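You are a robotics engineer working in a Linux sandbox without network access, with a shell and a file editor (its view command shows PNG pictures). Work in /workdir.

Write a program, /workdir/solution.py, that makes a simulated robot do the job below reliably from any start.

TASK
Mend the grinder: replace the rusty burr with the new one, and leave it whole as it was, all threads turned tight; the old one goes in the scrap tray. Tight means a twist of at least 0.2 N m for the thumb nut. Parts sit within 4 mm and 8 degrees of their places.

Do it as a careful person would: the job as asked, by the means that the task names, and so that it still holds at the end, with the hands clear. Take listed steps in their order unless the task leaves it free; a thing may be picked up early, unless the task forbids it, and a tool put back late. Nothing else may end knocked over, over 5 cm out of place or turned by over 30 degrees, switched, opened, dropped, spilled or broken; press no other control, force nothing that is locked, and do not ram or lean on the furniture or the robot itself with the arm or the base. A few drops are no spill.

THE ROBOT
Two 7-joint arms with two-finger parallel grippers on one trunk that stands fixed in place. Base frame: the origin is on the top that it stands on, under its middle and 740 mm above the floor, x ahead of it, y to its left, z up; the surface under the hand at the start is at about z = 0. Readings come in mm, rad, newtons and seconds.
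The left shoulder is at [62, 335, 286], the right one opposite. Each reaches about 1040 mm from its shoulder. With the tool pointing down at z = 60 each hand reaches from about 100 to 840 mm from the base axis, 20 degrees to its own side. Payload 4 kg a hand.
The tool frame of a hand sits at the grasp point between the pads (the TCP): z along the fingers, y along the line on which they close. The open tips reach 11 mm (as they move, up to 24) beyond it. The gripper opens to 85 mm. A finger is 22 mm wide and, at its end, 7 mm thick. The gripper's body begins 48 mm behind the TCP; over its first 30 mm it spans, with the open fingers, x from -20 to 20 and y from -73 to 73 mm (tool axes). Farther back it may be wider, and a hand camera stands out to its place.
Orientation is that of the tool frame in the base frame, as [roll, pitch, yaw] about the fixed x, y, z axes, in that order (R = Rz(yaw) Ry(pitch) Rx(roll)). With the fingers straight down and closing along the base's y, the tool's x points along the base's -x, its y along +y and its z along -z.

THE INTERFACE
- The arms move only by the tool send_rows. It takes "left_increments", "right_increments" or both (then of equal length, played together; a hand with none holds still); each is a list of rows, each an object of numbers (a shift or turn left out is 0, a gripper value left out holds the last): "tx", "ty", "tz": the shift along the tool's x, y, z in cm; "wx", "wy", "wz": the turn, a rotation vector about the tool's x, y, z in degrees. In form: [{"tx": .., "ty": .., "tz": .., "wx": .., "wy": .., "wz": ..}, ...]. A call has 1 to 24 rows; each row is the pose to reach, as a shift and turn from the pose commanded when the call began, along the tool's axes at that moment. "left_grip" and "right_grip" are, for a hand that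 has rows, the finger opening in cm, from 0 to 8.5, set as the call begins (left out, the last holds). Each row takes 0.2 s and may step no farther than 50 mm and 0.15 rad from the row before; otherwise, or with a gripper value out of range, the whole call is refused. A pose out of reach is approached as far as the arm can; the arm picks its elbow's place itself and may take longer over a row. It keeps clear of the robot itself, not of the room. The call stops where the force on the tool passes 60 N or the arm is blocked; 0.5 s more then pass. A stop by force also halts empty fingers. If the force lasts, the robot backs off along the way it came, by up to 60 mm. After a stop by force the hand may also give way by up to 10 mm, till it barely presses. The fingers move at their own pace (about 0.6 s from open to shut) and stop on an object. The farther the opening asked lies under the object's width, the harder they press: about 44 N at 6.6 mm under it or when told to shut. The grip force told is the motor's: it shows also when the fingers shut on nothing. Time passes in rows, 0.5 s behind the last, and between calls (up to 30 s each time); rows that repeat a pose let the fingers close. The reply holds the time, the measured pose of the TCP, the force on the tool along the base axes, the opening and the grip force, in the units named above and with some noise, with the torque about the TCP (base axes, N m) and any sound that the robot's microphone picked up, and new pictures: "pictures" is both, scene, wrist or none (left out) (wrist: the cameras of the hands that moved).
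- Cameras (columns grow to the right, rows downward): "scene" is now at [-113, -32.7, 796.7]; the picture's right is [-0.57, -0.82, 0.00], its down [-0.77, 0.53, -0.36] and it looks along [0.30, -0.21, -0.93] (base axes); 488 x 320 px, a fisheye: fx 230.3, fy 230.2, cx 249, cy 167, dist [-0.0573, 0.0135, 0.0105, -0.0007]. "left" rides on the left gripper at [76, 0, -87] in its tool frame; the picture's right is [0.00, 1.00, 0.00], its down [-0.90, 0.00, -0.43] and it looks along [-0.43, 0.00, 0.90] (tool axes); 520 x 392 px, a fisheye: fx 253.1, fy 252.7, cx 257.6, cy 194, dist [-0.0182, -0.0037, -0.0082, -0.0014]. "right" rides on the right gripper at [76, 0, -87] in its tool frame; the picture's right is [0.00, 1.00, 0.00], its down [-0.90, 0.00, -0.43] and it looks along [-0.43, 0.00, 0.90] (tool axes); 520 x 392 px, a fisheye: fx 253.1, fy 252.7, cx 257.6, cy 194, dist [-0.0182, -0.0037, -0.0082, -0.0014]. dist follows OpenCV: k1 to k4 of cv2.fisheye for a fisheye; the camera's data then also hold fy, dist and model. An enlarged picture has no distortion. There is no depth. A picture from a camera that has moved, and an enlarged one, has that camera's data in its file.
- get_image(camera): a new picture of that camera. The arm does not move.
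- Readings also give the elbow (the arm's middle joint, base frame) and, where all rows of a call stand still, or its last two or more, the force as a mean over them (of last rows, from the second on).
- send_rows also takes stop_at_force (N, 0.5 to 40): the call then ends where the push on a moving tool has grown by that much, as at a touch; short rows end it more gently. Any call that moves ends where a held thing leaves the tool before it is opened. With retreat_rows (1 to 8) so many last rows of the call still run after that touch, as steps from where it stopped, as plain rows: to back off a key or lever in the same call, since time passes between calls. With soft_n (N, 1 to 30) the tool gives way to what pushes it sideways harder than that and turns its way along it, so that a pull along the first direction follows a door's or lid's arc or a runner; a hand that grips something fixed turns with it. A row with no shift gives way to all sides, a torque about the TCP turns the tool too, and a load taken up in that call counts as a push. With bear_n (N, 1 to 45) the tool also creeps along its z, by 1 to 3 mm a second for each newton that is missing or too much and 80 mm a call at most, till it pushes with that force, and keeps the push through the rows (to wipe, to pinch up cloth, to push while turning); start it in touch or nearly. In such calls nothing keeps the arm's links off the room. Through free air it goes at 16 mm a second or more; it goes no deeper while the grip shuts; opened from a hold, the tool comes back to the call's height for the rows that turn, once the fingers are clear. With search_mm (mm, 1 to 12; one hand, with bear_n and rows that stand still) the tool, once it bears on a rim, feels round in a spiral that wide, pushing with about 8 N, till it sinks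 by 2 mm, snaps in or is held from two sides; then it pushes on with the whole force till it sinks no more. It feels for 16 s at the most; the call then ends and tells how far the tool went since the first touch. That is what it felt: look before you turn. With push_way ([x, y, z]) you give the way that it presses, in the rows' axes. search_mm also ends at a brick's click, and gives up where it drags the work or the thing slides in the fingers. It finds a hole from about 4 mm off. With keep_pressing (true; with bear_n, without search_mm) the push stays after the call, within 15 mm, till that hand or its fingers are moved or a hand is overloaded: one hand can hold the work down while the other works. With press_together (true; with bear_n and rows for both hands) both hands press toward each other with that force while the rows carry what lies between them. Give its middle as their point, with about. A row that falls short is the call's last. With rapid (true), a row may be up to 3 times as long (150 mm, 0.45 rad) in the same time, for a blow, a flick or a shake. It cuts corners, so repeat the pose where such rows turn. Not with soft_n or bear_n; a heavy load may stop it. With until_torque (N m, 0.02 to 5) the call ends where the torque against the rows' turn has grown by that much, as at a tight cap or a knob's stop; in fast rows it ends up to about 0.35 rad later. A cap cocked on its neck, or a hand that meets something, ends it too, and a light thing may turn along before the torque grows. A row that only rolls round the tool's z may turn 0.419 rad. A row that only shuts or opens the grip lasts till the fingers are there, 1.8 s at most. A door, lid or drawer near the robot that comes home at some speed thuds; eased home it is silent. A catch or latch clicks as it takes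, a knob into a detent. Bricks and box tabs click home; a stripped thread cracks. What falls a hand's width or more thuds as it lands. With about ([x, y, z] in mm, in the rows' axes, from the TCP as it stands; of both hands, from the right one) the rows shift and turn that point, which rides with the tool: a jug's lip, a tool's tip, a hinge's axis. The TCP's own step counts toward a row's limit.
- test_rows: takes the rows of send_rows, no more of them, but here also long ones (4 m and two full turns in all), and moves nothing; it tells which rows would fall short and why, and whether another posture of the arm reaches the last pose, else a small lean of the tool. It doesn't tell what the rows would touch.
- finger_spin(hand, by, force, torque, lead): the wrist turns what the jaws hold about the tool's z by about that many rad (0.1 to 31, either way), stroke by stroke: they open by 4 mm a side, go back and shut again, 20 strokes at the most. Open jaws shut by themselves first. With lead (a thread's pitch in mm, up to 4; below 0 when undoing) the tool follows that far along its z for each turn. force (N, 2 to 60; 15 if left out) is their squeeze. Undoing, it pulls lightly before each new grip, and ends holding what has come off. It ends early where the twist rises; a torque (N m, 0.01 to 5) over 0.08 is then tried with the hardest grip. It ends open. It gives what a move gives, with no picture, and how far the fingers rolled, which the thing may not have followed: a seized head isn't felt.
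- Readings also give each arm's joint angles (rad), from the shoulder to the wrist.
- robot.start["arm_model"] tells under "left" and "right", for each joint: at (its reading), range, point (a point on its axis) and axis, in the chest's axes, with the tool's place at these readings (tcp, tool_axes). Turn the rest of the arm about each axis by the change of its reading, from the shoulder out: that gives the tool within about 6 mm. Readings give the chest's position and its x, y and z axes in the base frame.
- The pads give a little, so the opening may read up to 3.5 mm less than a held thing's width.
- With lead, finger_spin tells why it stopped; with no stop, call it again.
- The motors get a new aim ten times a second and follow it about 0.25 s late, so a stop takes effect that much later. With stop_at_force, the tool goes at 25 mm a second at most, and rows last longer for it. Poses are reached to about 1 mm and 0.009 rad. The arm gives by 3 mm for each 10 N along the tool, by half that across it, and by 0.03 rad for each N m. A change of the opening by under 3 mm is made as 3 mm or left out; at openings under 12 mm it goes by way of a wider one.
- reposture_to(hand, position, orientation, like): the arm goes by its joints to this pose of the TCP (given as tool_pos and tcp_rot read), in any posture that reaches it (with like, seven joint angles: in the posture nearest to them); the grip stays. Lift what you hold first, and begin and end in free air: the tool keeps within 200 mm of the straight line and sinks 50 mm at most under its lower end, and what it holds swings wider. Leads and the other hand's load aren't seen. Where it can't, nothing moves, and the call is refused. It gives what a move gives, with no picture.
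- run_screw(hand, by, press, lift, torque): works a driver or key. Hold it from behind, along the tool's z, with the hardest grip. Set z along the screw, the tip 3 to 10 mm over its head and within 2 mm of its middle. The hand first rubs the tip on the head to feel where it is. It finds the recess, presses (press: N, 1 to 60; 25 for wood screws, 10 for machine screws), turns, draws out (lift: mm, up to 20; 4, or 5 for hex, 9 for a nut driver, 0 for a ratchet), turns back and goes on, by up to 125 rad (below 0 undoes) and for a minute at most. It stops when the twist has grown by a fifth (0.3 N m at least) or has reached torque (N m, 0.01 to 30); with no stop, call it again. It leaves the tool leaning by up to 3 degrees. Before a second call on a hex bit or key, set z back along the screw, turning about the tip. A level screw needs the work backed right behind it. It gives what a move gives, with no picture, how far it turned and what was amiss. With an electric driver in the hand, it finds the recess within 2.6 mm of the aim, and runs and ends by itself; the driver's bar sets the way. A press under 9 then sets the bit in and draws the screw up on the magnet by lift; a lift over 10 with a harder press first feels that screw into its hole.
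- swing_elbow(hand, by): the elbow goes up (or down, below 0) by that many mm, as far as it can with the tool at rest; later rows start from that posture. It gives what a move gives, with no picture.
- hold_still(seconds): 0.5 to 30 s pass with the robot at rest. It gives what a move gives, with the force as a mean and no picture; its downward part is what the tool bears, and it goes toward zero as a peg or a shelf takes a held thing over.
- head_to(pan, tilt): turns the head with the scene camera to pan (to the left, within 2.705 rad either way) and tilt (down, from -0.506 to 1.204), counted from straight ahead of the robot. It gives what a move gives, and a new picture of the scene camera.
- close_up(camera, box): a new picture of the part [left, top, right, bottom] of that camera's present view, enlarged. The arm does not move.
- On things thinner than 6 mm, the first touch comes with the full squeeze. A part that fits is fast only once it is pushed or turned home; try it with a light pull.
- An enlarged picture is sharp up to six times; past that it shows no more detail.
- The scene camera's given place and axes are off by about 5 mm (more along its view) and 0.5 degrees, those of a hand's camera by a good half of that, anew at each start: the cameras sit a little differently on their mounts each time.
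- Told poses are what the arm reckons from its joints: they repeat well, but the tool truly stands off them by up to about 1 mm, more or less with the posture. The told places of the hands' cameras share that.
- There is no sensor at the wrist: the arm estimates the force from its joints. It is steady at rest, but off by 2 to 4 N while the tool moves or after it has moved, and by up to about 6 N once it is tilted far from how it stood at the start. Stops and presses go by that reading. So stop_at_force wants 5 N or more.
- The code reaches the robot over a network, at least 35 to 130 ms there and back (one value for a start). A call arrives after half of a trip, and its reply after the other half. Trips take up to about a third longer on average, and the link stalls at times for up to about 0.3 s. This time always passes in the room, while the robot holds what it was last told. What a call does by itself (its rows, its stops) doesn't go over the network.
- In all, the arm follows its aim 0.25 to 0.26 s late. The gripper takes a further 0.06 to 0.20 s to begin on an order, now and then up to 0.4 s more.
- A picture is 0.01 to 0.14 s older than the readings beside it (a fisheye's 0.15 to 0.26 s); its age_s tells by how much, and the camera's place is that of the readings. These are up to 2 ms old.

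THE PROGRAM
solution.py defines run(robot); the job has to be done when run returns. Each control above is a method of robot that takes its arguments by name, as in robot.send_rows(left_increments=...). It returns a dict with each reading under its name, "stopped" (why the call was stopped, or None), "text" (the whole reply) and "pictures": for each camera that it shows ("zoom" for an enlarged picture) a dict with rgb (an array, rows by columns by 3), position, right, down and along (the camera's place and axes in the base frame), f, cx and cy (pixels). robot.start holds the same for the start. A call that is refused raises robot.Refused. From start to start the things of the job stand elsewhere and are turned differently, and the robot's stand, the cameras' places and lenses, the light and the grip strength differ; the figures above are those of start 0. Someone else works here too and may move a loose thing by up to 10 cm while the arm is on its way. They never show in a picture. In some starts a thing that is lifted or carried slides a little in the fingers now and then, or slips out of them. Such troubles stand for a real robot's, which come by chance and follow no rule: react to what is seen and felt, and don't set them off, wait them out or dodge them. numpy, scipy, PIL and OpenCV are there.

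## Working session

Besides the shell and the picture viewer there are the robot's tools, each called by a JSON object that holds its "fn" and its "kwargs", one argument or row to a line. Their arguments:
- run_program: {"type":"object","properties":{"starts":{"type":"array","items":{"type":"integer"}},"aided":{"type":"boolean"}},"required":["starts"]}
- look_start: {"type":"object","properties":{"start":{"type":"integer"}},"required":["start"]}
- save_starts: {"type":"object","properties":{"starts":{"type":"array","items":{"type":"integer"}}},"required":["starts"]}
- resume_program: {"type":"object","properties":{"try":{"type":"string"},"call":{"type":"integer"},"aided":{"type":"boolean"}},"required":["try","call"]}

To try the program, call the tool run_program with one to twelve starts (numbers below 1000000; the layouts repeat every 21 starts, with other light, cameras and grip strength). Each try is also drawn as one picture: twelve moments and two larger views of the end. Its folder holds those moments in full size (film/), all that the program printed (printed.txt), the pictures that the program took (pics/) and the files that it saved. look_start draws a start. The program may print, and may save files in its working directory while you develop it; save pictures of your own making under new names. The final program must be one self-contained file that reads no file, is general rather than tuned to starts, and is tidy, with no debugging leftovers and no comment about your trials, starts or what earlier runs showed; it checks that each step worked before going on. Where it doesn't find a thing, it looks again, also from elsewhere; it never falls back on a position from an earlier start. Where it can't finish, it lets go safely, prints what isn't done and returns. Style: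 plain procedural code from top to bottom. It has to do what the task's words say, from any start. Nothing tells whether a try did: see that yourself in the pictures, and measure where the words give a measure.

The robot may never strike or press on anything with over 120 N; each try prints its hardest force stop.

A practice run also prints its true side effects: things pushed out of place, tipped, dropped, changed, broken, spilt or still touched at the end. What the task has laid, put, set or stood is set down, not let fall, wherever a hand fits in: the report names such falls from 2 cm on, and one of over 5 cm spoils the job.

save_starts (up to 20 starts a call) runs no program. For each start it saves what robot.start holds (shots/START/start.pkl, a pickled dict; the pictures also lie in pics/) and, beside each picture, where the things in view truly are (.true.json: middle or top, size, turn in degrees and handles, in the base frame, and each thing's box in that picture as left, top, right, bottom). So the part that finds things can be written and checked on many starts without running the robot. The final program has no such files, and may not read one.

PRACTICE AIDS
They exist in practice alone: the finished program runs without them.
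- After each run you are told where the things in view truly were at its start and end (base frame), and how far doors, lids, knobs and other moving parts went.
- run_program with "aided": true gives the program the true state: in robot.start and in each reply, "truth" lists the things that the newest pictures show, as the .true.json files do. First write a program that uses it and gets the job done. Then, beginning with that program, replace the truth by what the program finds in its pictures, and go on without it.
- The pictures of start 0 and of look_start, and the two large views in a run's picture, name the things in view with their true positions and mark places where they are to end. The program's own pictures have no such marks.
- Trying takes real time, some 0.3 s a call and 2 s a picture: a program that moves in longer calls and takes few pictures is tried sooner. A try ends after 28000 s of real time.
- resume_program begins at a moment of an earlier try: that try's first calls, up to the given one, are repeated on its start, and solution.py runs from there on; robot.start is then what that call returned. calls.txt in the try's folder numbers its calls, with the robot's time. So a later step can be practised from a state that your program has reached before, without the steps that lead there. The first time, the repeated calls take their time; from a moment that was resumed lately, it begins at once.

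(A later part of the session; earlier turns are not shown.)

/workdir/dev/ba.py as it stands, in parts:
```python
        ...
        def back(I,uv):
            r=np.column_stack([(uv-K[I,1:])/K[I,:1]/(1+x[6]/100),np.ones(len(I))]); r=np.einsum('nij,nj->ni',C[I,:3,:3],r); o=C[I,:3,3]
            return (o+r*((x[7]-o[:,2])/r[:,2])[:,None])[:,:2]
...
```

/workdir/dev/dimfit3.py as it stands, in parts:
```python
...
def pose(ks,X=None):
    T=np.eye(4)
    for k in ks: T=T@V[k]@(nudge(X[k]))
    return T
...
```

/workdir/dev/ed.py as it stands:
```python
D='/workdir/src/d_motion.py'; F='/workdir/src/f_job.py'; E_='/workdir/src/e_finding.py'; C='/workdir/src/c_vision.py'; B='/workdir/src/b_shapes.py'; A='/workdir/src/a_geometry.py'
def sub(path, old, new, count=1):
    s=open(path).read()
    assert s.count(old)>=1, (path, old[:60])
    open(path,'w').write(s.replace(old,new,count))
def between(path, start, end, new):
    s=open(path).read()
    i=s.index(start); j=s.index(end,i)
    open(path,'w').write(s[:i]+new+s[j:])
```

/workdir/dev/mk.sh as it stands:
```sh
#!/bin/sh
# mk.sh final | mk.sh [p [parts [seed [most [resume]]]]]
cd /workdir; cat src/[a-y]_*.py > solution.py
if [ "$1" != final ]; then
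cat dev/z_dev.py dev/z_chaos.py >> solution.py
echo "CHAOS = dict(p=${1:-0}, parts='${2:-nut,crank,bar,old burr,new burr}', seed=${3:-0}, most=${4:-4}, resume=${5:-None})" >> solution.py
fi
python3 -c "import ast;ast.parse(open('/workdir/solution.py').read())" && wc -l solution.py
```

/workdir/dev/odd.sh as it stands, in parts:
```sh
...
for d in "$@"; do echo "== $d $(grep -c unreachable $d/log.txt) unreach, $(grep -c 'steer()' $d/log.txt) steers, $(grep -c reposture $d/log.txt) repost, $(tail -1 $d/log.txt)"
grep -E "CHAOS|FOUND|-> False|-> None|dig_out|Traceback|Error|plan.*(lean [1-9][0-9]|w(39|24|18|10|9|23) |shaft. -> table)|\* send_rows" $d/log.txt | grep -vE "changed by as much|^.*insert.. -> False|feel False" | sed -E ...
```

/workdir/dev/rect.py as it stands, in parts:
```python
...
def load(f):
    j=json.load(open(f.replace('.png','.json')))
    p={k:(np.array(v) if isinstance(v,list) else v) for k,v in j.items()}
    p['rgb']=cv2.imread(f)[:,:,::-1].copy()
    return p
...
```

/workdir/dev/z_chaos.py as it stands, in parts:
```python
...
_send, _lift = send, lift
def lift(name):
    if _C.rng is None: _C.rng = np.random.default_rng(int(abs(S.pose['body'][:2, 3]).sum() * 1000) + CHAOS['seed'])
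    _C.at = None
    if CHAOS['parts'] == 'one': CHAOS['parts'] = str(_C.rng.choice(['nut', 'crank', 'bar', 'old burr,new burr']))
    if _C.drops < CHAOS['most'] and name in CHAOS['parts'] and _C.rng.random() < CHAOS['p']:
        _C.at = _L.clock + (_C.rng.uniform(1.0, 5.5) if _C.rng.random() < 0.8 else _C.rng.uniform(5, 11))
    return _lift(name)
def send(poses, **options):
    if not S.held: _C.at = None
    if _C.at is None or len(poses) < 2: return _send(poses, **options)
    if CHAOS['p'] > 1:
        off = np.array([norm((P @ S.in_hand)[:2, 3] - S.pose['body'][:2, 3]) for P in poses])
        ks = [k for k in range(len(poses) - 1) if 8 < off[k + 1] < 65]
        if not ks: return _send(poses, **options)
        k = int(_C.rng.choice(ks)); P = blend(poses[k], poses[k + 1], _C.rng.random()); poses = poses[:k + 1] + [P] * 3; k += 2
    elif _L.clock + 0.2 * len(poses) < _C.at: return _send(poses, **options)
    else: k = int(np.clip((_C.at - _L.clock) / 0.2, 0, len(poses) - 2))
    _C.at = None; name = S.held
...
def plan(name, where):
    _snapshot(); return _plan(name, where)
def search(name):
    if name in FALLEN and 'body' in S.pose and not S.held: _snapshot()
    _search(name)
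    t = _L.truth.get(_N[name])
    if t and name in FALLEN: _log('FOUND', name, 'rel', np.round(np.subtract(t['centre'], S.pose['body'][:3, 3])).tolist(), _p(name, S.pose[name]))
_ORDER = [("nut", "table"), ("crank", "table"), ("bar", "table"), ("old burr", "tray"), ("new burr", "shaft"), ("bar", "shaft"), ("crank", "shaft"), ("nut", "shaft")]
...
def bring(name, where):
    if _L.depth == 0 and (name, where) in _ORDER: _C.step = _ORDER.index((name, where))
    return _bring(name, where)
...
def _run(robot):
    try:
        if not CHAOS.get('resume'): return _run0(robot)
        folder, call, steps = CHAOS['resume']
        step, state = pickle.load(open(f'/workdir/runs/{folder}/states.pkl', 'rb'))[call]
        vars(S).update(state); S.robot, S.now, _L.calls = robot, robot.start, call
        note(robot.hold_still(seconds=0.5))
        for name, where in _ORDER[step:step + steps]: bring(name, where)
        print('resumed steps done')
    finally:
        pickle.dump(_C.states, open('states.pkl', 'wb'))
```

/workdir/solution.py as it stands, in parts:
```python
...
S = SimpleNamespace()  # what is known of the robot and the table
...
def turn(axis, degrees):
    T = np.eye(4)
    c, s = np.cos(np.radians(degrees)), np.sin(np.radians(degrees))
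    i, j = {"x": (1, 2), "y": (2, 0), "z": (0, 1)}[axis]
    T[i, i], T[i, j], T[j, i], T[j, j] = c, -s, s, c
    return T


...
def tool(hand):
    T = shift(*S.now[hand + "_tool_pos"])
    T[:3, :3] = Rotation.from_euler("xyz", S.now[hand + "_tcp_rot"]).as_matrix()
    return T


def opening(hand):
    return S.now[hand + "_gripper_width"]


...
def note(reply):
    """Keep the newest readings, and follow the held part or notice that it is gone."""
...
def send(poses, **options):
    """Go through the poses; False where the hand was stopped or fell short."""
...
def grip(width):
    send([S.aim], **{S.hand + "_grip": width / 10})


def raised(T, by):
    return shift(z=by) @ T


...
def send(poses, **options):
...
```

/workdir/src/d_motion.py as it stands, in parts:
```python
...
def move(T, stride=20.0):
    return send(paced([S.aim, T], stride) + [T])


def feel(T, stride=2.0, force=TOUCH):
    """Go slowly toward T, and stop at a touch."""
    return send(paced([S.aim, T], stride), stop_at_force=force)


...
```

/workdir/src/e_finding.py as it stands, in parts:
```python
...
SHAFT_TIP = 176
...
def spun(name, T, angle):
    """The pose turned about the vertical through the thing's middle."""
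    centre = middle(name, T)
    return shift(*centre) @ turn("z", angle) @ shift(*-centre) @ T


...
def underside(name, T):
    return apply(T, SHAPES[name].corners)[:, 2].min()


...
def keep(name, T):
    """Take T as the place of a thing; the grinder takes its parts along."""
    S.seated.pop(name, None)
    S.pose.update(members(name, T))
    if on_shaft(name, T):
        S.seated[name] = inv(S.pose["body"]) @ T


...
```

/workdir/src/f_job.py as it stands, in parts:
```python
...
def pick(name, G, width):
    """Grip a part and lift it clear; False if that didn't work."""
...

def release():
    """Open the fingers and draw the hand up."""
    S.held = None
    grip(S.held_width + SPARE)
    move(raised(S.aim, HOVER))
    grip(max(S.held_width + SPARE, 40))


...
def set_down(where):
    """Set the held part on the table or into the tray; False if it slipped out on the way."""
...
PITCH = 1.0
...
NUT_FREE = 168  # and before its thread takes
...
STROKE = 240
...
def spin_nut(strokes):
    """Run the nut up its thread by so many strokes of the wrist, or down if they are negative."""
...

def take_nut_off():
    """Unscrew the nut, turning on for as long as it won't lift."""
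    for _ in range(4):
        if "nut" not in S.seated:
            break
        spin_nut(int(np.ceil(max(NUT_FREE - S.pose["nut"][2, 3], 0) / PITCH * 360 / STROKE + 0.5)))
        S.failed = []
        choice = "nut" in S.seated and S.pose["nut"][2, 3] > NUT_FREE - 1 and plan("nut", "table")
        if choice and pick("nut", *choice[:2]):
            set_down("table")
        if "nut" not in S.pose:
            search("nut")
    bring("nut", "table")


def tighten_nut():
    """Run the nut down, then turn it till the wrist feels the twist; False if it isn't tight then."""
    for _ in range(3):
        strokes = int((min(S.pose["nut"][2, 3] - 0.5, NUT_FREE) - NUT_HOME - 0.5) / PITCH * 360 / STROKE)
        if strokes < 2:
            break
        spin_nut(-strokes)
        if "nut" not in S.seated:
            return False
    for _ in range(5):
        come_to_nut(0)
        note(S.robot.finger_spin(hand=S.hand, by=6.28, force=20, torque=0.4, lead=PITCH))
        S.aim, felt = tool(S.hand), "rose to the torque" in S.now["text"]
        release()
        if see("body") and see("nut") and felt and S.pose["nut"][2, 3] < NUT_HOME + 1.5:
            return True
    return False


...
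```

View /tmp/a.png

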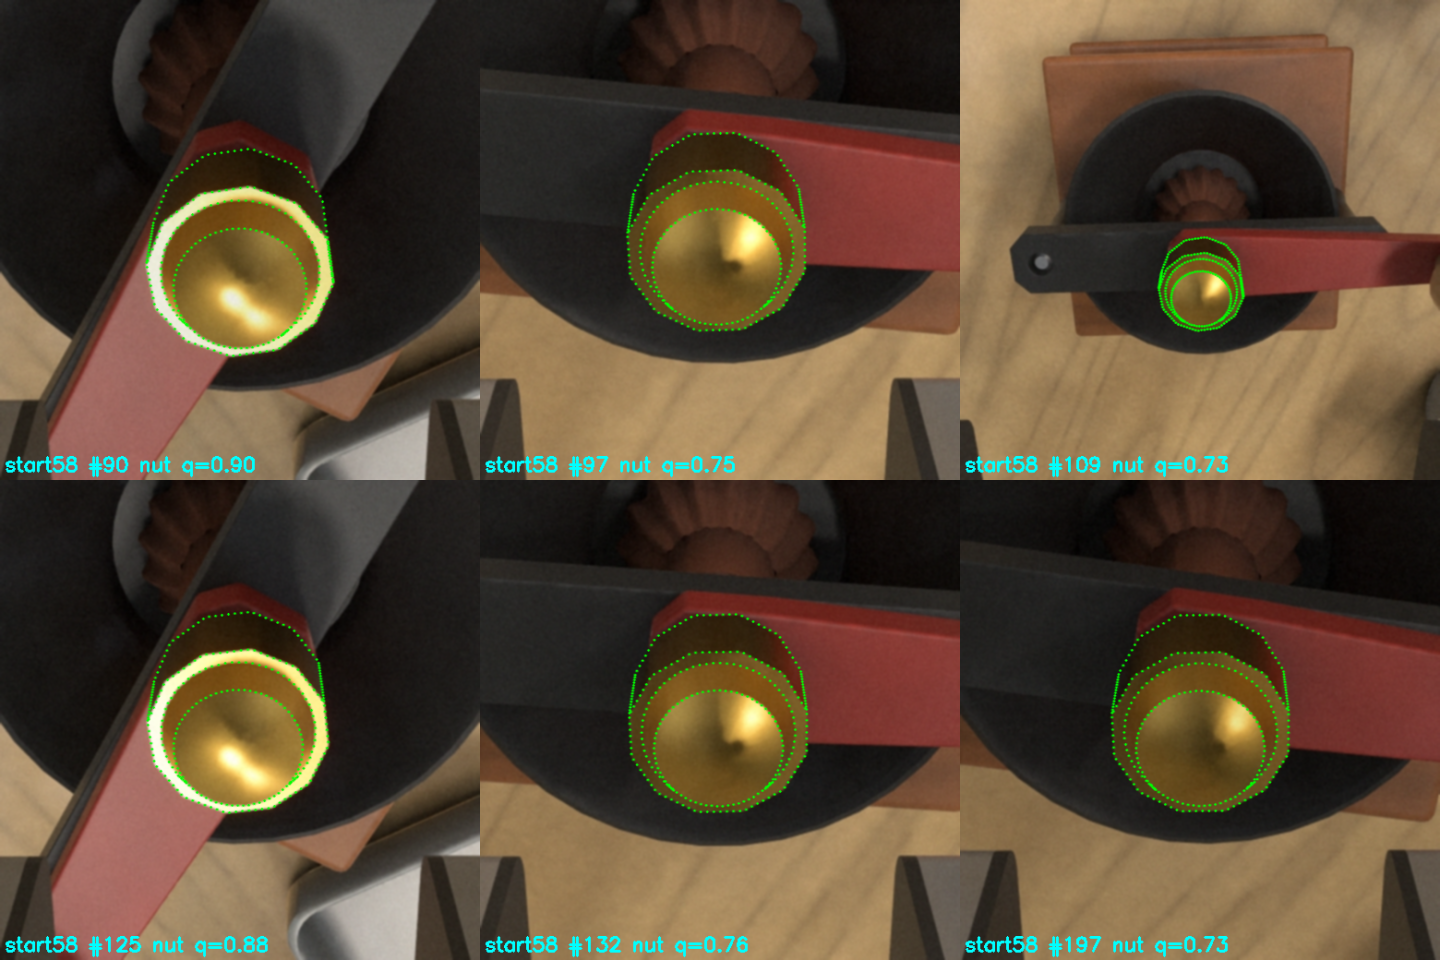

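```bash
cd /workdir && grep -l "spin_nut(1)" runs/*/log.txt; for f in $(grep -l "spin_nut(1)" runs/*/log.txt | grep -v 028_start58); do echo == $f; grep -E "spin_nut|fit nut|pick\(nut|left the tool|CHAOS" $f | grep -B4 -A5 "spin_nut(1)" | sed -E 's/ +/ /g; s/; the commanded.*//' | cut -c1-150; done; echo; for f in runs/028*/log.txt runs/024*/log.txt; do grep -E "spin_nut|fit nut" $f | grep -A2 -m1 "spin_nut" | sed -E 's/.*spin_nut/spin/; s/.*\] h(-?[0-9]+) t[0-9]+\]/\1/' | tr '\n' ' ' | awk '{print $1, ($3-$2+720)%360}'; done | tr '\n' ';'
```

```text
runs/021_start8/log.txt
runs/028_start58/log.txt
== runs/021_start8/log.txt
 157.9 #96 fit nut left[96] q=0.83 e=0.83 c=0.95 [309.4, 162.8, 168.7] h-85 t0.3 [true d[0.4, -0.1, 1.2] h154 t0]
 173.7 #105 fit nut left[105] q=0.75 e=0.75 c=0.89 [309.2, 162.5, 168.7] h-86 t0.1 [true d[0.1, -0.5, 1.2] h154 t0]
 182.0 #110 pick(nut,25) -> False w=0.0
 186.8 #117 fit nut left[117] q=0.70 e=0.70 c=0.93 [308.8, 162.1, 168.5] h-73 t0.2 [true d[0.9, 0.1, 1.0] h166 t0]
 186.8 #117 spin_nut(1)
 193.7 #122 fit nut left[122] q=0.82 e=0.82 c=0.94 [308.7, 162.6, 168.5] h-74 t0.4 [true d[0.6, 0.6, 1.0] h166 t0]
 208.3 #133 fit nut left[133] q=0.83 e=0.83 c=0.93 [309.0, 162.8, 168.4] h-72 t0.3 [true d[1.0, -0.2, 0.9] h47 t0]
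 223.9 #142 fit nut left[142] q=0.74 e=0.74 c=0.93 [308.9, 162.7, 168.9] h-72 t0.1 [true d[0.9, -0.3, 1.4] h47 t0]
 232.3 #147 pick(nut,25) -> True w=24.1
 235.5 #150 fit nut left[150] held q=0.83 e=0.83 c=0.88 [450.5, 200.4, 44.2] h-66 t0.2 [true d[0.4, 0.3, 0.7] h54 t0]

spin(10) 241;spin(10) 248;spin(10) 243;spin(10) 240;spin(10) 242;spin(10) 241;spin(10) 233;spin(10) 246;spin(10) 241;spin(10) 245;spin(10) 238;spin(10) 241;spin(10) 239;spin(10) 118;spin(10) 248;spin(10) 220;spin(10) 245;spin(10) 233;spin(10) 235;spin(10) 230;spin(10) 249;spin(10) 241;spin(10) 239;
```

```bash
cd /workdir && cat src/[a-y]_*.py > solution.py && cat >> solution.py <<'E'

def run(robot):
    S.robot, S.now, S.hand, S.held = robot, robot.start, 'left', None
    S.aim = tool('left'); T0 = S.aim
    def say(*a):
        r = robot.get_image(camera='left')
        t = {x['name']: x for x in r['truth']}
        print(*a, 'z', S.now['left_tool_pos'], 'F', S.now['left_contact_force'], 'Mz', S.now['left_moment'][2], 'w', opening('left'), [(t[k]['centre'], t[k]['yaw'], t[k].get('tilt')) for k in ('thumb nut', 'coffee grinder', 'grinder crank') if k in t])
    say('start')
    for a in range(30, 241, 30):
        send([T0 @ turn('z', -b) for b in (a - 20, a - 10, a, a)]); say('undo', a)
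    grip(36); say('open')
    grip(0)
    for a in range(180, -1, -60):
        send([T0 @ turn('z', -b) for b in range(a + 50, a - 1, -10)]); say('do', a)
    for a in range(60, 241, 60):
        send([T0 @ turn('z', -b) for b in range(a - 50, a + 1, 10)]); say('undo', a)
    for z in (1, 2, 4, 8):
        send([raised(T0 @ turn('z', -240), z)] * 3); say('pull', z)
E
```

```text
(no output)
```

{"fn": "resume_program", "kwargs": {
  "try": "028_start58",
  "call": 117,
  "aided": true
}}

```text
start 58: the program ran to its end; ended at 256 s after 44 calls; force stops 0; side effects: cm nut is still touched; picture: runs/029_start58/film.png
truly, at the start (base frame, mm): coffee grinder middle [240.0, -56.0, 88.0], turned -154.0 degrees; new burr middle [367.0, 112.0, 24.0], turned -140.0 degrees; bridge bar middle [241.0, -59.0, 148.0], turned -154.0 degrees; grinder crank middle [203.0, -77.0, 174.0], turned -154.0 degrees; thumb nut middle [241.0, -59.0, 173.0], turned -154.0 degrees; rusty burr middle [241.0, -59.0, 118.0], turned -154.0 degrees; scrap top [209.0, -249.0, 4.0], turned -98.0 degrees; leaflet middle [504.0, -237.0, 133.0], turned -96.0 degrees; scrap tray middle [209.0, -249.0, 13.0], turned -98.0 degrees
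truly, at the end (base frame, mm): coffee grinder middle [240.0, -55.0, 90.0], turned -154.0 degrees; new burr middle [367.0, 112.0, 24.0], turned -140.0 degrees; bridge bar middle [241.0, -58.0, 151.0], turned -154.0 degrees; grinder crank middle [203.0, -77.0, 176.0], turned -155.0 degrees; thumb nut middle [241.0, -59.0, 182.0], turned 76.0 degrees; rusty burr middle [241.0, -58.0, 121.0], turned -154.0 degrees; scrap top [209.0, -249.0, 4.0], turned -98.0 degrees; scrap tray middle [209.0, -249.0, 13.0], turned -98.0 degrees; leaflet middle [504.0, -237.0, 133.0], turned -96.0 degrees
0, 179.0], 80.0, 0), ([240.0, -56.0, 88.0], -154.0, 0), ([204.0, -77.0, 174.0], -155.0, 0)]
undo 240 z [242.0, -58.4, 194.5] F [2.0, 1.9, 3.0] Mz -0.01 w 23.9 [([241.0, -59.0, 179.0], 76.0, 0), ([240.0, -56.0, 88.0], -154.0, 0), ([204.0, -77.0, 174.0], -155.0, 0)]
open z [242.0, -58.4, 194.4] F [2.2, 1.5, 2.6] Mz -0.04 w 36.4 [([241.0, -59.0, 179.0], 76.0, 0), ([240.0, -56.0, 88.0], -154.0, 0), ([204.0, -77.0, 174.0], -155.0, 0)]
do 180 z [242.0, -59.2, 194.5] F [2.4, 0.2, 2.2] Mz 0.11 w 23.9 [([241.0, -59.0, 179.0], 16.0, 0), ([240.0, -56.0, 88.0], -154.0, 0), ([204.0, -77.0, 174.0], -155.0, 0)]
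do 120 z [241.7, -59.6, 194.3] F [2.0, -2.5, 3.1] Mz 0.04 w 23.9 [([241.0, -59.0, 179.0], -44.0, 0), ([240.0, -56.0, 88.0], -154.0, 0), ([204.0, -77.0, 174.0], -155.0, 0)]
do 60 z [241.3, -59.2, 194.1] F [-0.3, -2.6, 2.7] Mz 0.28 w 23.9 [([241.0, -59.0, 179.0], -104.0, 0), ([240.0, -56.0, 88.0], -154.0, 0), ([204.0, -77.0, 174.0], -155.0, 0)]
do 0 z [241.2, -58.7, 193.9] F [-2.6, -0.3, 1.8] Mz 0.02 w 23.9 [([241.0, -59.0, 179.0], -164.0, 0), ([240.0, -56.0, 88.0], -154.0, 0), ([204.0, -77.0, 174.0], -155.0, 0)]
undo 60 z [241.4, -59.2, 194.1] F [-1.2, -2.8, 3.2] Mz 0.06 w 23.9 [([241.0, -59.0, 179.0], -104.0, 0), ([240.0, -56.0, 88.0], -154.0, 0), ([204.0, -77.0, 174.0], -155.0, 0)]
undo 120 z [241.8, -59.2, 194.3] F [0.4, -3.2, 1.0] Mz -0.06 w 23.9 [([241.0, -59.0, 179.0], -44.0, 0), ([240.0, -56.0, 88.0], -154.0, 0), ([204.0, -77.0, 174.0], -155.0, 0)]
undo 180 z [242.2, -59.1, 194.4] F [-0.4, 0.9, 2.1] Mz 0.16 w 23.9 [([241.0, -59.0, 179.0], 17.0, 0), ([240.0, -56.0, 88.0], -154.0, 0), ([204.0, -77.0, 174.0], -155.0, 0)]
undo 240 z [242.0, -58.7, 194.6] F [2.0, 1.0, 2.9] Mz 0.1 w 23.9 [([241.0, -59.0, 179.0], 77.0, 0), ([240.0, -56.0, 88.0], -154.0, 0), ([204.0, -77.0, 174.0], -155.0, 0)]
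pull 1 z [242.0, -58.7, 194.6] F [2.5, 0.1, 0.2] Mz 0.16 w 23.9 [([241.0, -59.0, 179.0], 76.0, 0), ([240.0, -56.0, 88.0], -154.0, 0), ([204.0, -77.0, 174.0], -155.0, 0)]
pull 2 z [242.0, -58.7, 194.6] F [2.7, 0.1, -3.6] Mz 0.14 w 23.9 [([241.0, -59.0, 179.0], 76.0, 0), ([240.0, -56.0, 88.0], -154.0, 0), ([204.0, -77.0, 174.0], -155.0, 0)]
pull 4 z [241.9, -58.6, 194.7] F [2.8, -0.1, -9.8] Mz 0.15 w 23.9 [([241.0, -59.0, 180.0], 76.0, 0), ([240.0, -56.0, 88.0], -154.0, 0), ([203.0, -77.0, 174.0], -155.0, 0)]
pull 8 z [241.4, -58.6, 197.4] F [1.4, 1.2, -16.5] Mz 0.04 w 23.9 [([241.0, -59.0, 182.0], 76.0, 0), ([240.0, -55.0, 90.0], -154.0, 0), ([203.0, -77.0, 176.0], -155.0, 0)]
```

```bash
cd /workdir && head -9 runs/029_start58/printed.txt | cut -c1-130
```

```text
start z [242.1, -59.1, 195.0] F [1.5, -1.4, 2.6] Mz -0.02 w 25.6 [([241.0, -59.0, 179.0], 78.0, 0), ([240.0, -56.0, 88.0], -154.0,
undo 30 z [242.1, -58.9, 194.7] F [4.1, 1.9, 3.0] Mz -0.27 w 25.2 [([241.0, -59.0, 179.0], 80.0, 0), ([240.0, -56.0, 88.0], -154.0
undo 60 z [241.8, -58.9, 194.7] F [-0.3, 0.7, 1.7] Mz -0.02 w 23.9 [([241.0, -59.0, 179.0], 77.0, 0), ([240.0, -56.0, 88.0], -154.
undo 90 z [241.7, -58.7, 194.6] F [3.4, -1.7, 1.5] Mz -0.11 w 26.0 [([241.0, -59.0, 179.0], 80.0, 0), ([240.0, -56.0, 88.0], -154.
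undo 120 z [241.6, -59.1, 194.6] F [3.2, -0.8, 2.3] Mz -0.47 w 25.6 [([241.0, -59.0, 179.0], 80.0, 0), ([240.0, -56.0, 88.0], -154
undo 150 z [241.6, -59.0, 194.6] F [1.9, 2.0, 1.3] Mz -0.04 w 23.9 [([241.0, -59.0, 179.0], 76.0, 0), ([240.0, -56.0, 88.0], -154.
undo 180 z [241.5, -58.8, 194.4] F [2.3, 1.1, 2.9] Mz -0.05 w 26.0 [([241.0, -59.0, 179.0], 80.0, 0), ([240.0, -56.0, 88.0], -154.
undo 210 z [241.7, -58.9, 194.5] F [2.2, -0.1, 2.0] Mz -0.31 w 25.2 [([241.0, -59.0, 179.0], 80.0, 0), ([240.0, -56.0, 88.0], -154
undo 240 z [242.0, -58.4, 194.5] F [2.0, 1.9, 3.0] Mz -0.01 w 23.9 [([241.0, -59.0, 179.0], 76.0, 0), ([240.0, -56.0, 88.0], -154.
```

```bash
cd /workdir && cat > /tmp/head.py <<'E'

def run(robot):
    S.robot, S.now, S.hand, S.held = robot, robot.start, 'left', None
    S.aim = tool('left'); T0 = S.aim
    def say(*a):
        r = robot.get_image(camera='left')
        t = {x['name']: x for x in r['truth']}
        print(*a, 'z', S.now['left_tool_pos'][2], 'F', S.now['left_contact_force'][2], 'Mz', S.now['left_moment'][2], 'w', opening('left'), [(t[k]['centre'][2], t[k]['yaw']) for k in ('thumb nut', 'coffee grinder') if k in t])
    def turn_to(a, b, z0=0, z1=0):
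        n = int(abs(b - a) / 12)
        send([raised(T0 @ turn('z', -x), z) for x, z in zip(np.linspace(a, b, n + 1)[1:], np.linspace(z0, z1, n + 1)[1:])])
    def pull():
        T = S.aim
        for z in (2, 4, 7):
            send([raised(T, z)] * 3); say('pull', z)
E
cat src/[a-y]_*.py /tmp/head.py > solution.py; cat >> solution.py <<'E'
    grip(36); turn_to(0, 120)
    note(robot.finger_spin(hand='left', by=-6.28, force=20, lead=-1.0)); S.aim = tool('left')
    print([l for l in S.now['text'].split('\n') if not l.startswith(('left_', 'right_', 'chest', 'head', 'clock'))]); say('spun')
    grip(0); pull()
E
```

```text
(no output)
```

{"fn": "resume_program", "kwargs": {
  "try": "028_start58",
  "call": 117,
  "aided": true
}}

```text
start 58: the program ran to its end; ended at 264 s after 11 calls; force stops 0; side effects: cm nut is still touched; picture: runs/030_start58/film.png
truly, at the start (base frame, mm): coffee grinder middle [240.0, -56.0, 88.0], turned -154.0 degrees; new burr middle [367.0, 112.0, 24.0], turned -140.0 degrees; bridge bar middle [241.0, -59.0, 148.0], turned -154.0 degrees; grinder crank middle [203.0, -77.0, 174.0], turned -154.0 degrees; thumb nut middle [241.0, -59.0, 173.0], turned -154.0 degrees; rusty burr middle [241.0, -59.0, 118.0], turned -154.0 degrees; scrap top [209.0, -249.0, 4.0], turned -98.0 degrees; leaflet middle [504.0, -237.0, 133.0], turned -96.0 degrees; scrap tray middle [209.0, -249.0, 13.0], turned -98.0 degrees
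truly, at the end (base frame, mm): coffee grinder middle [240.0, -56.0, 88.0], turned -154.0 degrees; new burr middle [367.0, 112.0, 24.0], turned -140.0 degrees; bridge bar middle [242.0, -58.0, 148.0], turned -154.0 degrees; grinder crank middle [204.0, -77.0, 174.0], turned -155.0 degrees; thumb nut middle [241.0, -59.0, 186.0], turned 80.0 degrees; rusty burr middle [242.0, -59.0, 118.0], turned -154.0 degrees; scrap top [209.0, -249.0, 4.0], turned -98.0 degrees; scrap tray middle [209.0, -249.0, 13.0], turned -98.0 degrees; leaflet middle [504.0, -237.0, 133.0], turned -96.0 degrees
['fingers rolled: -6.283', 'strokes: 4']
spun z 195.6 F 2.3 Mz 0.02 w 38.4 [(179.0, 80.0), (88.0, -154.0)]
pull 2 z 197.8 F 1.1 Mz -0.12 w 25.2 [(181.0, 80.0), (88.0, -154.0)]
pull 4 z 199.2 F -0.2 Mz 0.05 w 25.2 [(183.0, 80.0), (88.0, -154.0)]
pull 7 z 202.4 F -0.9 Mz 0.13 w 25.2 [(186.0, 80.0), (88.0, -154.0)]
```

```bash
cd /workdir && cat src/[a-y]_*.py /tmp/head.py > solution.py; cat >> solution.py <<'E'
    send([raised(T0, 2.5)] * 3); say('light pull')
    for a in (0, 60, 120):
        turn_to(a, a + 60, 2.5, 2.5); say('undo', a + 60)
    pull()
E
```

```text
(no output)
```

{"fn": "resume_program", "kwargs": {
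  "try": "028_start58",
  "call": 117,
  "aided": true
}}

```text
start 58: the program ran to its end; ended at 231 s after 14 calls; force stops 0; side effects: cm nut is still touched; picture: runs/031_start58/film.png
truly, at the start (base frame, mm): coffee grinder middle [240.0, -56.0, 88.0], turned -154.0 degrees; new burr middle [367.0, 112.0, 24.0], turned -140.0 degrees; bridge bar middle [241.0, -59.0, 148.0], turned -154.0 degrees; grinder crank middle [203.0, -77.0, 174.0], turned -154.0 degrees; thumb nut middle [241.0, -59.0, 173.0], turned -154.0 degrees; rusty burr middle [241.0, -59.0, 118.0], turned -154.0 degrees; scrap top [209.0, -249.0, 4.0], turned -98.0 degrees; leaflet middle [504.0, -237.0, 133.0], turned -96.0 degrees; scrap tray middle [209.0, -249.0, 13.0], turned -98.0 degrees
truly, at the end (base frame, mm): coffee grinder middle [240.0, -56.0, 88.0], turned -154.0 degrees; new burr middle [367.0, 112.0, 24.0], turned -140.0 degrees; bridge bar middle [242.0, -58.0, 148.0], turned -154.0 degrees; grinder crank middle [203.0, -77.0, 174.0], turned -154.0 degrees; thumb nut middle [242.0, -59.0, 188.0], turned -103.0 degrees; rusty burr middle [242.0, -59.0, 118.0], turned -154.0 degrees; scrap top [209.0, -249.0, 4.0], turned -98.0 degrees; scrap tray middle [209.0, -249.0, 13.0], turned -98.0 degrees; leaflet middle [504.0, -237.0, 133.0], turned -96.0 degrees
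light pull z 196.9 F 0.2 Mz -0.27 w 25.6 [(181.0, 78.0), (88.0, -154.0)]
undo 60 z 196.5 F 1.1 Mz 0.06 w 25.6 [(181.0, 137.0), (88.0, -154.0)]
undo 120 z 196.7 F 1.6 Mz -0.02 w 25.6 [(181.0, -163.0), (88.0, -154.0)]
undo 180 z 196.4 F 1.0 Mz 0.15 w 25.6 [(181.0, -103.0), (88.0, -154.0)]
pull 2 z 198.7 F -0.2 Mz 0.02 w 25.6 [(183.0, -103.0), (88.0, -154.0)]
pull 4 z 200.6 F -0.4 Mz 0.01 w 25.6 [(185.0, -103.0), (88.0, -154.0)]
pull 7 z 203.9 F 0.0 Mz -0.04 w 25.6 [(188.0, -103.0), (88.0, -154.0)]
```

```bash
cd /workdir && cat src/[a-y]_*.py /tmp/head.py > solution.py; cat >> solution.py <<'E'
    z = 0
    for k in range(2):
        grip(36); turn_to(0, 240, z, z); grip(0); turn_to(240, 0, z, z - 0.67); z -= 0.67; say('in')
    for k in range(3):
        if k: grip(36); turn_to(240, 0, z, z); grip(0)
        turn_to(0, 240, z, min(0, z + 0.67)); z = min(0, z + 0.67); say('out')
    pull()
E
```

```text
(no output)
```

{"fn": "resume_program", "kwargs": {
  "try": "028_start58",
  "call": 117,
  "aided": true
}}

```text
start 58: the program ran to its end; ended at 274 s after 28 calls; force stops 0; side effects: cm nut is still touched; picture: runs/032_start58/film.png
truly, at the start (base frame, mm): coffee grinder middle [240.0, -56.0, 88.0], turned -154.0 degrees; new burr middle [367.0, 112.0, 24.0], turned -140.0 degrees; bridge bar middle [241.0, -59.0, 148.0], turned -154.0 degrees; grinder crank middle [203.0, -77.0, 174.0], turned -154.0 degrees; thumb nut middle [241.0, -59.0, 173.0], turned -154.0 degrees; rusty burr middle [241.0, -59.0, 118.0], turned -154.0 degrees; scrap top [209.0, -249.0, 4.0], turned -98.0 degrees; leaflet middle [504.0, -237.0, 133.0], turned -96.0 degrees; scrap tray middle [209.0, -249.0, 13.0], turned -98.0 degrees
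truly, at the end (base frame, mm): coffee grinder middle [240.0, -56.0, 88.0], turned -154.0 degrees; new burr middle [367.0, 112.0, 24.0], turned -140.0 degrees; bridge bar middle [241.0, -58.0, 148.0], turned -154.0 degrees; grinder crank middle [204.0, -77.0, 174.0], turned -155.0 degrees; thumb nut middle [242.0, -59.0, 186.0], turned -43.0 degrees; rusty burr middle [242.0, -59.0, 118.0], turned -154.0 degrees; scrap top [209.0, -249.0, 4.0], turned -98.0 degrees; scrap tray middle [209.0, -249.0, 13.0], turned -98.0 degrees; leaflet middle [504.0, -237.0, 133.0], turned -96.0 degrees
in z 193.7 F 3.4 Mz -0.07 w 23.9 [(179.0, -162.0), (88.0, -154.0)]
in z 193.4 F 3.2 Mz -0.07 w 25.6 [(178.0, -43.0), (88.0, -154.0)]
out z 193.9 F 2.9 Mz 0.04 w 25.6 [(179.0, -162.0), (88.0, -154.0)]
out z 194.1 F 0.8 Mz 0.13 w 23.9 [(180.0, 78.0), (88.0, -154.0)]
out z 194.6 F 1.9 Mz -0.1 w 25.6 [(180.0, -42.0), (88.0, -154.0)]
pull 2 z 196.7 F 0.9 Mz 0.03 w 25.6 [(181.0, -43.0), (88.0, -154.0)]
pull 4 z 198.5 F 0.0 Mz -0.01 w 25.6 [(183.0, -43.0), (88.0, -154.0)]
pull 7 z 201.4 F -0.4 Mz 0.0 w 25.6 [(186.0, -43.0), (88.0, -154.0)]
```

```bash
cd /workdir && cat > /tmp/e.py <<'E'
exec(open('dev/ed.py').read())
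between(F,'def lift(name):','def release():','''def lift(name):
    """Raise the gripped part until it is free; where it sticks, put it back."""
    T, before = S.aim, S.pose[name]
    S.held, S.held_width, S.in_hand = name, opening(S.hand), inv(tool(S.hand)) @ before
    if S.seated.pop(name, None) is not None and name == "nut":  # the last of the thread lets go under a light pull
        T = spun(name, before, 30) @ inv(before) @ T
        move(raised(T, 2.5))
    low = underside(name, before)
    if S.held and not feel(raised(T, SHAFT_TIP + 12 - low if low > 60 else 30), 4.0, 12) and S.held:
        feel(T, 4.0)
        S.failed.append(T)
        release()
        keep(name, before)
    return S.held is not None


''')
between(F,'def take_nut_off():','def tighten_nut():','''def take_nut_off():
    """Unscrew the nut, turning on for as long as it won't lift."""
    S.failed = []
    for _ in range(7):
        if "nut" not in S.pose:
            search("nut")
        if "nut" not in S.seated:
            break
        thread = max(NUT_FREE - S.pose["nut"][2, 3], 0)
        if thread > 0.7 or S.failed:
            spin_nut(int(np.ceil(thread / PITCH * 360 / STROKE + 0.5)))
            S.failed = []
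        else:
            choice = plan("nut", "table")
            if choice and pick("nut", *choice[:2]):
                set_down("table")
    bring("nut", "table")


''')
Z='/workdir/dev/z_chaos.py'
sub(Z,"for name, where in _ORDER[step:step + steps]: bring(name, where)","for name, where in _ORDER[step:step + steps]: take_nut_off() if (name, where) == _ORDER[0] else bring(name, where)")
E
python3 /tmp/e.py; dev/mk.sh 0 nut 0 0 "('028_start58',102,1)"
```

```text
1618 solution.py
```

{"fn": "resume_program", "kwargs": {
  "try": "028_start58",
  "call": 102,
  "aided": true
}}

```text
start 58: the program ran to its end; ended at 236 s after 31 calls; force stops 0; side effects: none; picture: runs/033_start58/film.png
truly, at the start (base frame, mm): coffee grinder middle [240.0, -56.0, 88.0], turned -154.0 degrees; new burr middle [367.0, 112.0, 24.0], turned -140.0 degrees; bridge bar middle [241.0, -59.0, 148.0], turned -154.0 degrees; grinder crank middle [203.0, -77.0, 174.0], turned -154.0 degrees; thumb nut middle [241.0, -59.0, 173.0], turned -154.0 degrees; rusty burr middle [241.0, -59.0, 118.0], turned -154.0 degrees; scrap top [209.0, -249.0, 4.0], turned -98.0 degrees; leaflet middle [504.0, -237.0, 133.0], turned -96.0 degrees; scrap tray middle [209.0, -249.0, 13.0], turned -98.0 degrees
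truly, at the end (base frame, mm): coffee grinder middle [239.0, -55.0, 88.0], turned -152.0 degrees; new burr middle [367.0, 112.0, 24.0], turned -140.0 degrees; bridge bar middle [241.0, -58.0, 148.0], turned -153.0 degrees; grinder crank middle [204.0, -78.0, 174.0], turned -153.0 degrees; thumb nut middle [349.0, 19.0, 12.0], turned 138.0 degrees; rusty burr middle [241.0, -58.0, 118.0], turned -152.0 degrees; scrap top [209.0, -249.0, 4.0], turned -98.0 degrees; leaflet middle [504.0, -237.0, 133.0], turned -96.0 degrees; scrap tray middle [209.0, -249.0, 13.0], turned -98.0 degrees
resumed steps done
```

```bash
cd /workdir && cut -c1-170 runs/033_start58/log.txt | grep -v "fit body"; dev/mk.sh 0 nut 0 0 "('028_start58',158,1)"; python3 -c "
import pickle; print(list(pickle.load(open('runs/028_start58/states.pkl','rb')))[:10])"
```

```text
 203.8 #103  search(nut)
 208.8 #110    search_shaft(nut)
 208.8 #110      fit nut left[110] q=0.76 e=0.76 c=0.93 [242.1, -59.0, 168.2] h-163 t0.3 [true d[1.1, -0.1, 0.7] h78 t0]
 208.8 #110  FOUND nut rel [-1.0, -0.0, 179.0] [242.1, -59.0, 168.2] h-163 t0.3 [true d[1.1, -0.1, 0.7] h78 t0]
 208.8 #112  plan(nut,table) -> table w25 lean 0 twist 8 grip [-0.0, -0.0, 26.7]
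 212.9 #117    fit nut left[117] q=0.75 e=0.75 c=0.96 [242.0, -59.1, 168.1] h-163 t0.1 [true d[1.0, -0.1, 0.6] h78 t0]
 223.6 #123    feel True aim [242.0, -59.1, 214.7] off [-0.48, -0.08, -0.03] F [1.6, 0.5, -0.2]
 223.6 #123  pick(nut,25) -> True w=24.4
 223.6 #123  set_down(table)
 227.5 #126      fit nut left[126] held q=0.83 e=0.83 c=0.91 [350.5, 20.2, 40.1] h-66 t0.3 [true d[0.6, 0.2, -0.4] h145 t0]
 227.5 #126    see_held() -> True in hand [0.44, -0.22, 31.16] tilt 0.2
 232.0 #129    * send_rows [349.5, 19.4, 31.6] F [0.2, 0.8, 5.6] w 23.9 ["stopped in row 9 (left hand): the force on the tool changed by as much as was asked; the command
 232.0 #129    feel False aim [349.6, 19.6, 28.2] off [-0.11, -0.2, 3.45] F [0.2, 0.8, 5.6]
 235.4 #133    fit nut left[133] q=0.85 e=0.85 c=0.74 [350.0, 19.7, 0.0] h-74 t0.0 [true d[1.0, 0.7, -0.5] h138 t0]
 235.4 #133  bring(nut,table)
 235.4 #133  cpu 3
1618 solution.py
[90, 102, 125, 157, 190, 206, 213, 234, 256, 279]
```

```bash
cd /workdir && cat > /tmp/e.py <<'E'
exec(open('dev/ed.py').read())
sub(F,'''        T = spun(name, before, 30) @ inv(before) @ T
        move(raised(T, 2.5))
''','''        move(raised(T, 2.5))
        T = spun(name, before, 30) @ inv(before) @ T
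        move(raised(T, 2.5))
''')
E
python3 /tmp/e.py; dev/mk.sh 0 nut 0 0 "('028_start58',125,1)"
```

```text
1619 solution.py
```

{"fn": "resume_program", "kwargs": {
  "try": "028_start58",
  "call": 125,
  "aided": true
}}

```text
start 58: the program ran to its end; ended at 261 s after 24 calls; force stops 0; side effects: none; picture: runs/034_start58/film.png
truly, at the start (base frame, mm): coffee grinder middle [240.0, -56.0, 88.0], turned -154.0 degrees; new burr middle [367.0, 112.0, 24.0], turned -140.0 degrees; bridge bar middle [241.0, -59.0, 148.0], turned -154.0 degrees; grinder crank middle [203.0, -77.0, 174.0], turned -154.0 degrees; thumb nut middle [241.0, -59.0, 173.0], turned -154.0 degrees; rusty burr middle [241.0, -59.0, 118.0], turned -154.0 degrees; scrap top [209.0, -249.0, 4.0], turned -98.0 degrees; leaflet middle [504.0, -237.0, 133.0], turned -96.0 degrees; scrap tray middle [209.0, -249.0, 13.0], turned -98.0 degrees
truly, at the end (base frame, mm): coffee grinder middle [240.0, -56.0, 88.0], turned -154.0 degrees; new burr middle [367.0, 112.0, 24.0], turned -140.0 degrees; bridge bar middle [241.0, -59.0, 148.0], turned -154.0 degrees; grinder crank middle [204.0, -77.0, 174.0], turned -155.0 degrees; thumb nut middle [350.0, 20.0, 12.0], turned 169.0 degrees; rusty burr middle [242.0, -59.0, 118.0], turned -154.0 degrees; scrap top [209.0, -249.0, 4.0], turned -98.0 degrees; leaflet middle [504.0, -237.0, 133.0], turned -96.0 degrees; scrap tray middle [209.0, -249.0, 13.0], turned -98.0 degrees
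resumed steps done
```

```bash
cd /workdir && cut -c1-170 runs/034_start58/log.txt | grep -v "fit body"; dev/mk.sh 0 nut 0 0 "('028_start58',102,1)"
```

```text
 231.5 #128  plan(nut,table) -> table w25 lean 0 twist 6 grip [-0.0, 0.0, 26.7]
 237.1 #133    fit nut left[133] q=0.79 e=0.79 c=0.93 [242.1, -59.3, 168.2] h-134 t0.1 [true d[1.0, -0.3, 0.7] h76 t0]
 248.6 #140    feel True aim [242.0, -59.3, 214.7] off [-0.21, 0.28, -0.23] F [1.0, 0.0, 0.8]
 248.6 #140  pick(nut,25) -> True w=26.0
 248.6 #140  set_down(table)
 252.4 #143      fit nut left[143] held q=0.84 e=0.84 c=0.96 [350.3, 19.8, 44.3] h-43 t0.1 [true d[0.3, -0.2, -0.2] h168 t0]
 252.4 #143    see_held() -> True in hand [-0.31, 0.2, 26.23] tilt 0.3
 257.0 #145    * send_rows [350.3, 20.0, 26.4] F [2.1, 1.1, 5.3] w 26.0 ["stopped in row 9 (left hand): the force on the tool changed by as much as was asked; the command
 257.0 #145    feel False aim [350.0, 20.4, 23.2] off [0.29, -0.39, 3.17] F [2.1, 1.1, 5.3]
 260.4 #149    fit nut left[149] q=0.83 e=0.83 c=0.76 [350.3, 19.8, 0.0] h-42 t0.0 [true d[0.3, -0.2, -0.5] h169 t0]
 260.4 #149  bring(nut,table)
 260.4 #149  cpu 2
1619 solution.py
```

{"fn": "resume_program", "kwargs": {
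  "try": "028_start58",
  "call": 102,
  "aided": true
}}

```text
start 58: the program ran to its end; ended at 237 s after 31 calls; force stops 0; side effects: none; picture: runs/035_start58/film.png
truly, at the start (base frame, mm): coffee grinder middle [240.0, -56.0, 88.0], turned -154.0 degrees; new burr middle [367.0, 112.0, 24.0], turned -140.0 degrees; bridge bar middle [241.0, -59.0, 148.0], turned -154.0 degrees; grinder crank middle [203.0, -77.0, 174.0], turned -154.0 degrees; thumb nut middle [241.0, -59.0, 173.0], turned -154.0 degrees; rusty burr middle [241.0, -59.0, 118.0], turned -154.0 degrees; scrap top [209.0, -249.0, 4.0], turned -98.0 degrees; leaflet middle [504.0, -237.0, 133.0], turned -96.0 degrees; scrap tray middle [209.0, -249.0, 13.0], turned -98.0 degrees
truly, at the end (base frame, mm): coffee grinder middle [240.0, -56.0, 88.0], turned -154.0 degrees; new burr middle [367.0, 112.0, 24.0], turned -140.0 degrees; bridge bar middle [242.0, -58.0, 148.0], turned -154.0 degrees; grinder crank middle [204.0, -77.0, 174.0], turned -155.0 degrees; thumb nut middle [350.0, 20.0, 12.0], turned 169.0 degrees; rusty burr middle [242.0, -59.0, 118.0], turned -154.0 degrees; scrap top [209.0, -249.0, 4.0], turned -98.0 degrees; leaflet middle [504.0, -237.0, 133.0], turned -96.0 degrees; scrap tray middle [209.0, -249.0, 13.0], turned -98.0 degrees
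resumed steps done
```

```bash
cd /workdir && cut -c1-170 runs/035_start58/log.txt | grep -v "fit body"
```

```text
 203.8 #103  search(nut)
 208.8 #110    search_shaft(nut)
 208.8 #110      fit nut left[110] q=0.74 e=0.74 c=0.92 [241.8, -59.1, 168.3] h-163 t0.2 [true d[0.8, -0.2, 0.8] h78 t0]
 208.8 #110  FOUND nut rel [-1.0, -0.0, 179.0] [241.8, -59.1, 168.3] h-163 t0.2 [true d[0.8, -0.2, 0.8] h78 t0]
 208.8 #112  plan(nut,table) -> table w25 lean 0 twist 8 grip [-0.0, -0.0, 26.7]
 213.2 #117    fit nut left[117] q=0.77 e=0.77 c=0.97 [242.2, -59.2, 168.5] h-163 t0.1 [true d[1.1, -0.2, 1.0] h78 t0]
 224.9 #124    feel True aim [242.1, -59.2, 214.7] off [0.37, -0.37, -0.12] F [2.3, -0.8, -0.9]
 224.9 #124  pick(nut,25) -> True w=26.0
 224.9 #124  set_down(table)
 228.8 #127      fit nut left[127] held q=0.82 e=0.82 c=0.92 [350.7, 19.9, 44.6] h-72 t0.2 [true d[0.7, 0.9, 0.1] h169 t0]
 228.8 #127    see_held() -> True in hand [0.1, -0.27, 26.97] tilt 0.1
 233.3 #129    * send_rows [350.3, 20.3, 27.1] F [1.7, 1.6, 4.6] w 26.0 ["stopped in row 9 (left hand): the force on the tool changed by as much as was asked; the command
 233.3 #129    feel False aim [350.1, 19.7, 24.0] off [0.23, 0.63, 3.13] F [1.7, 1.6, 4.6]
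 236.7 #133    fit nut left[133] q=0.82 e=0.82 c=0.76 [350.1, 20.1, 0.0] h-72 t0.0 [true d[0.1, 0.1, -0.5] h169 t0]
 236.7 #133  bring(nut,table)
 236.7 #133  cpu 4
```

```bash
cd /workdir && dev/mk.sh
```

```text
1619 solution.py
```

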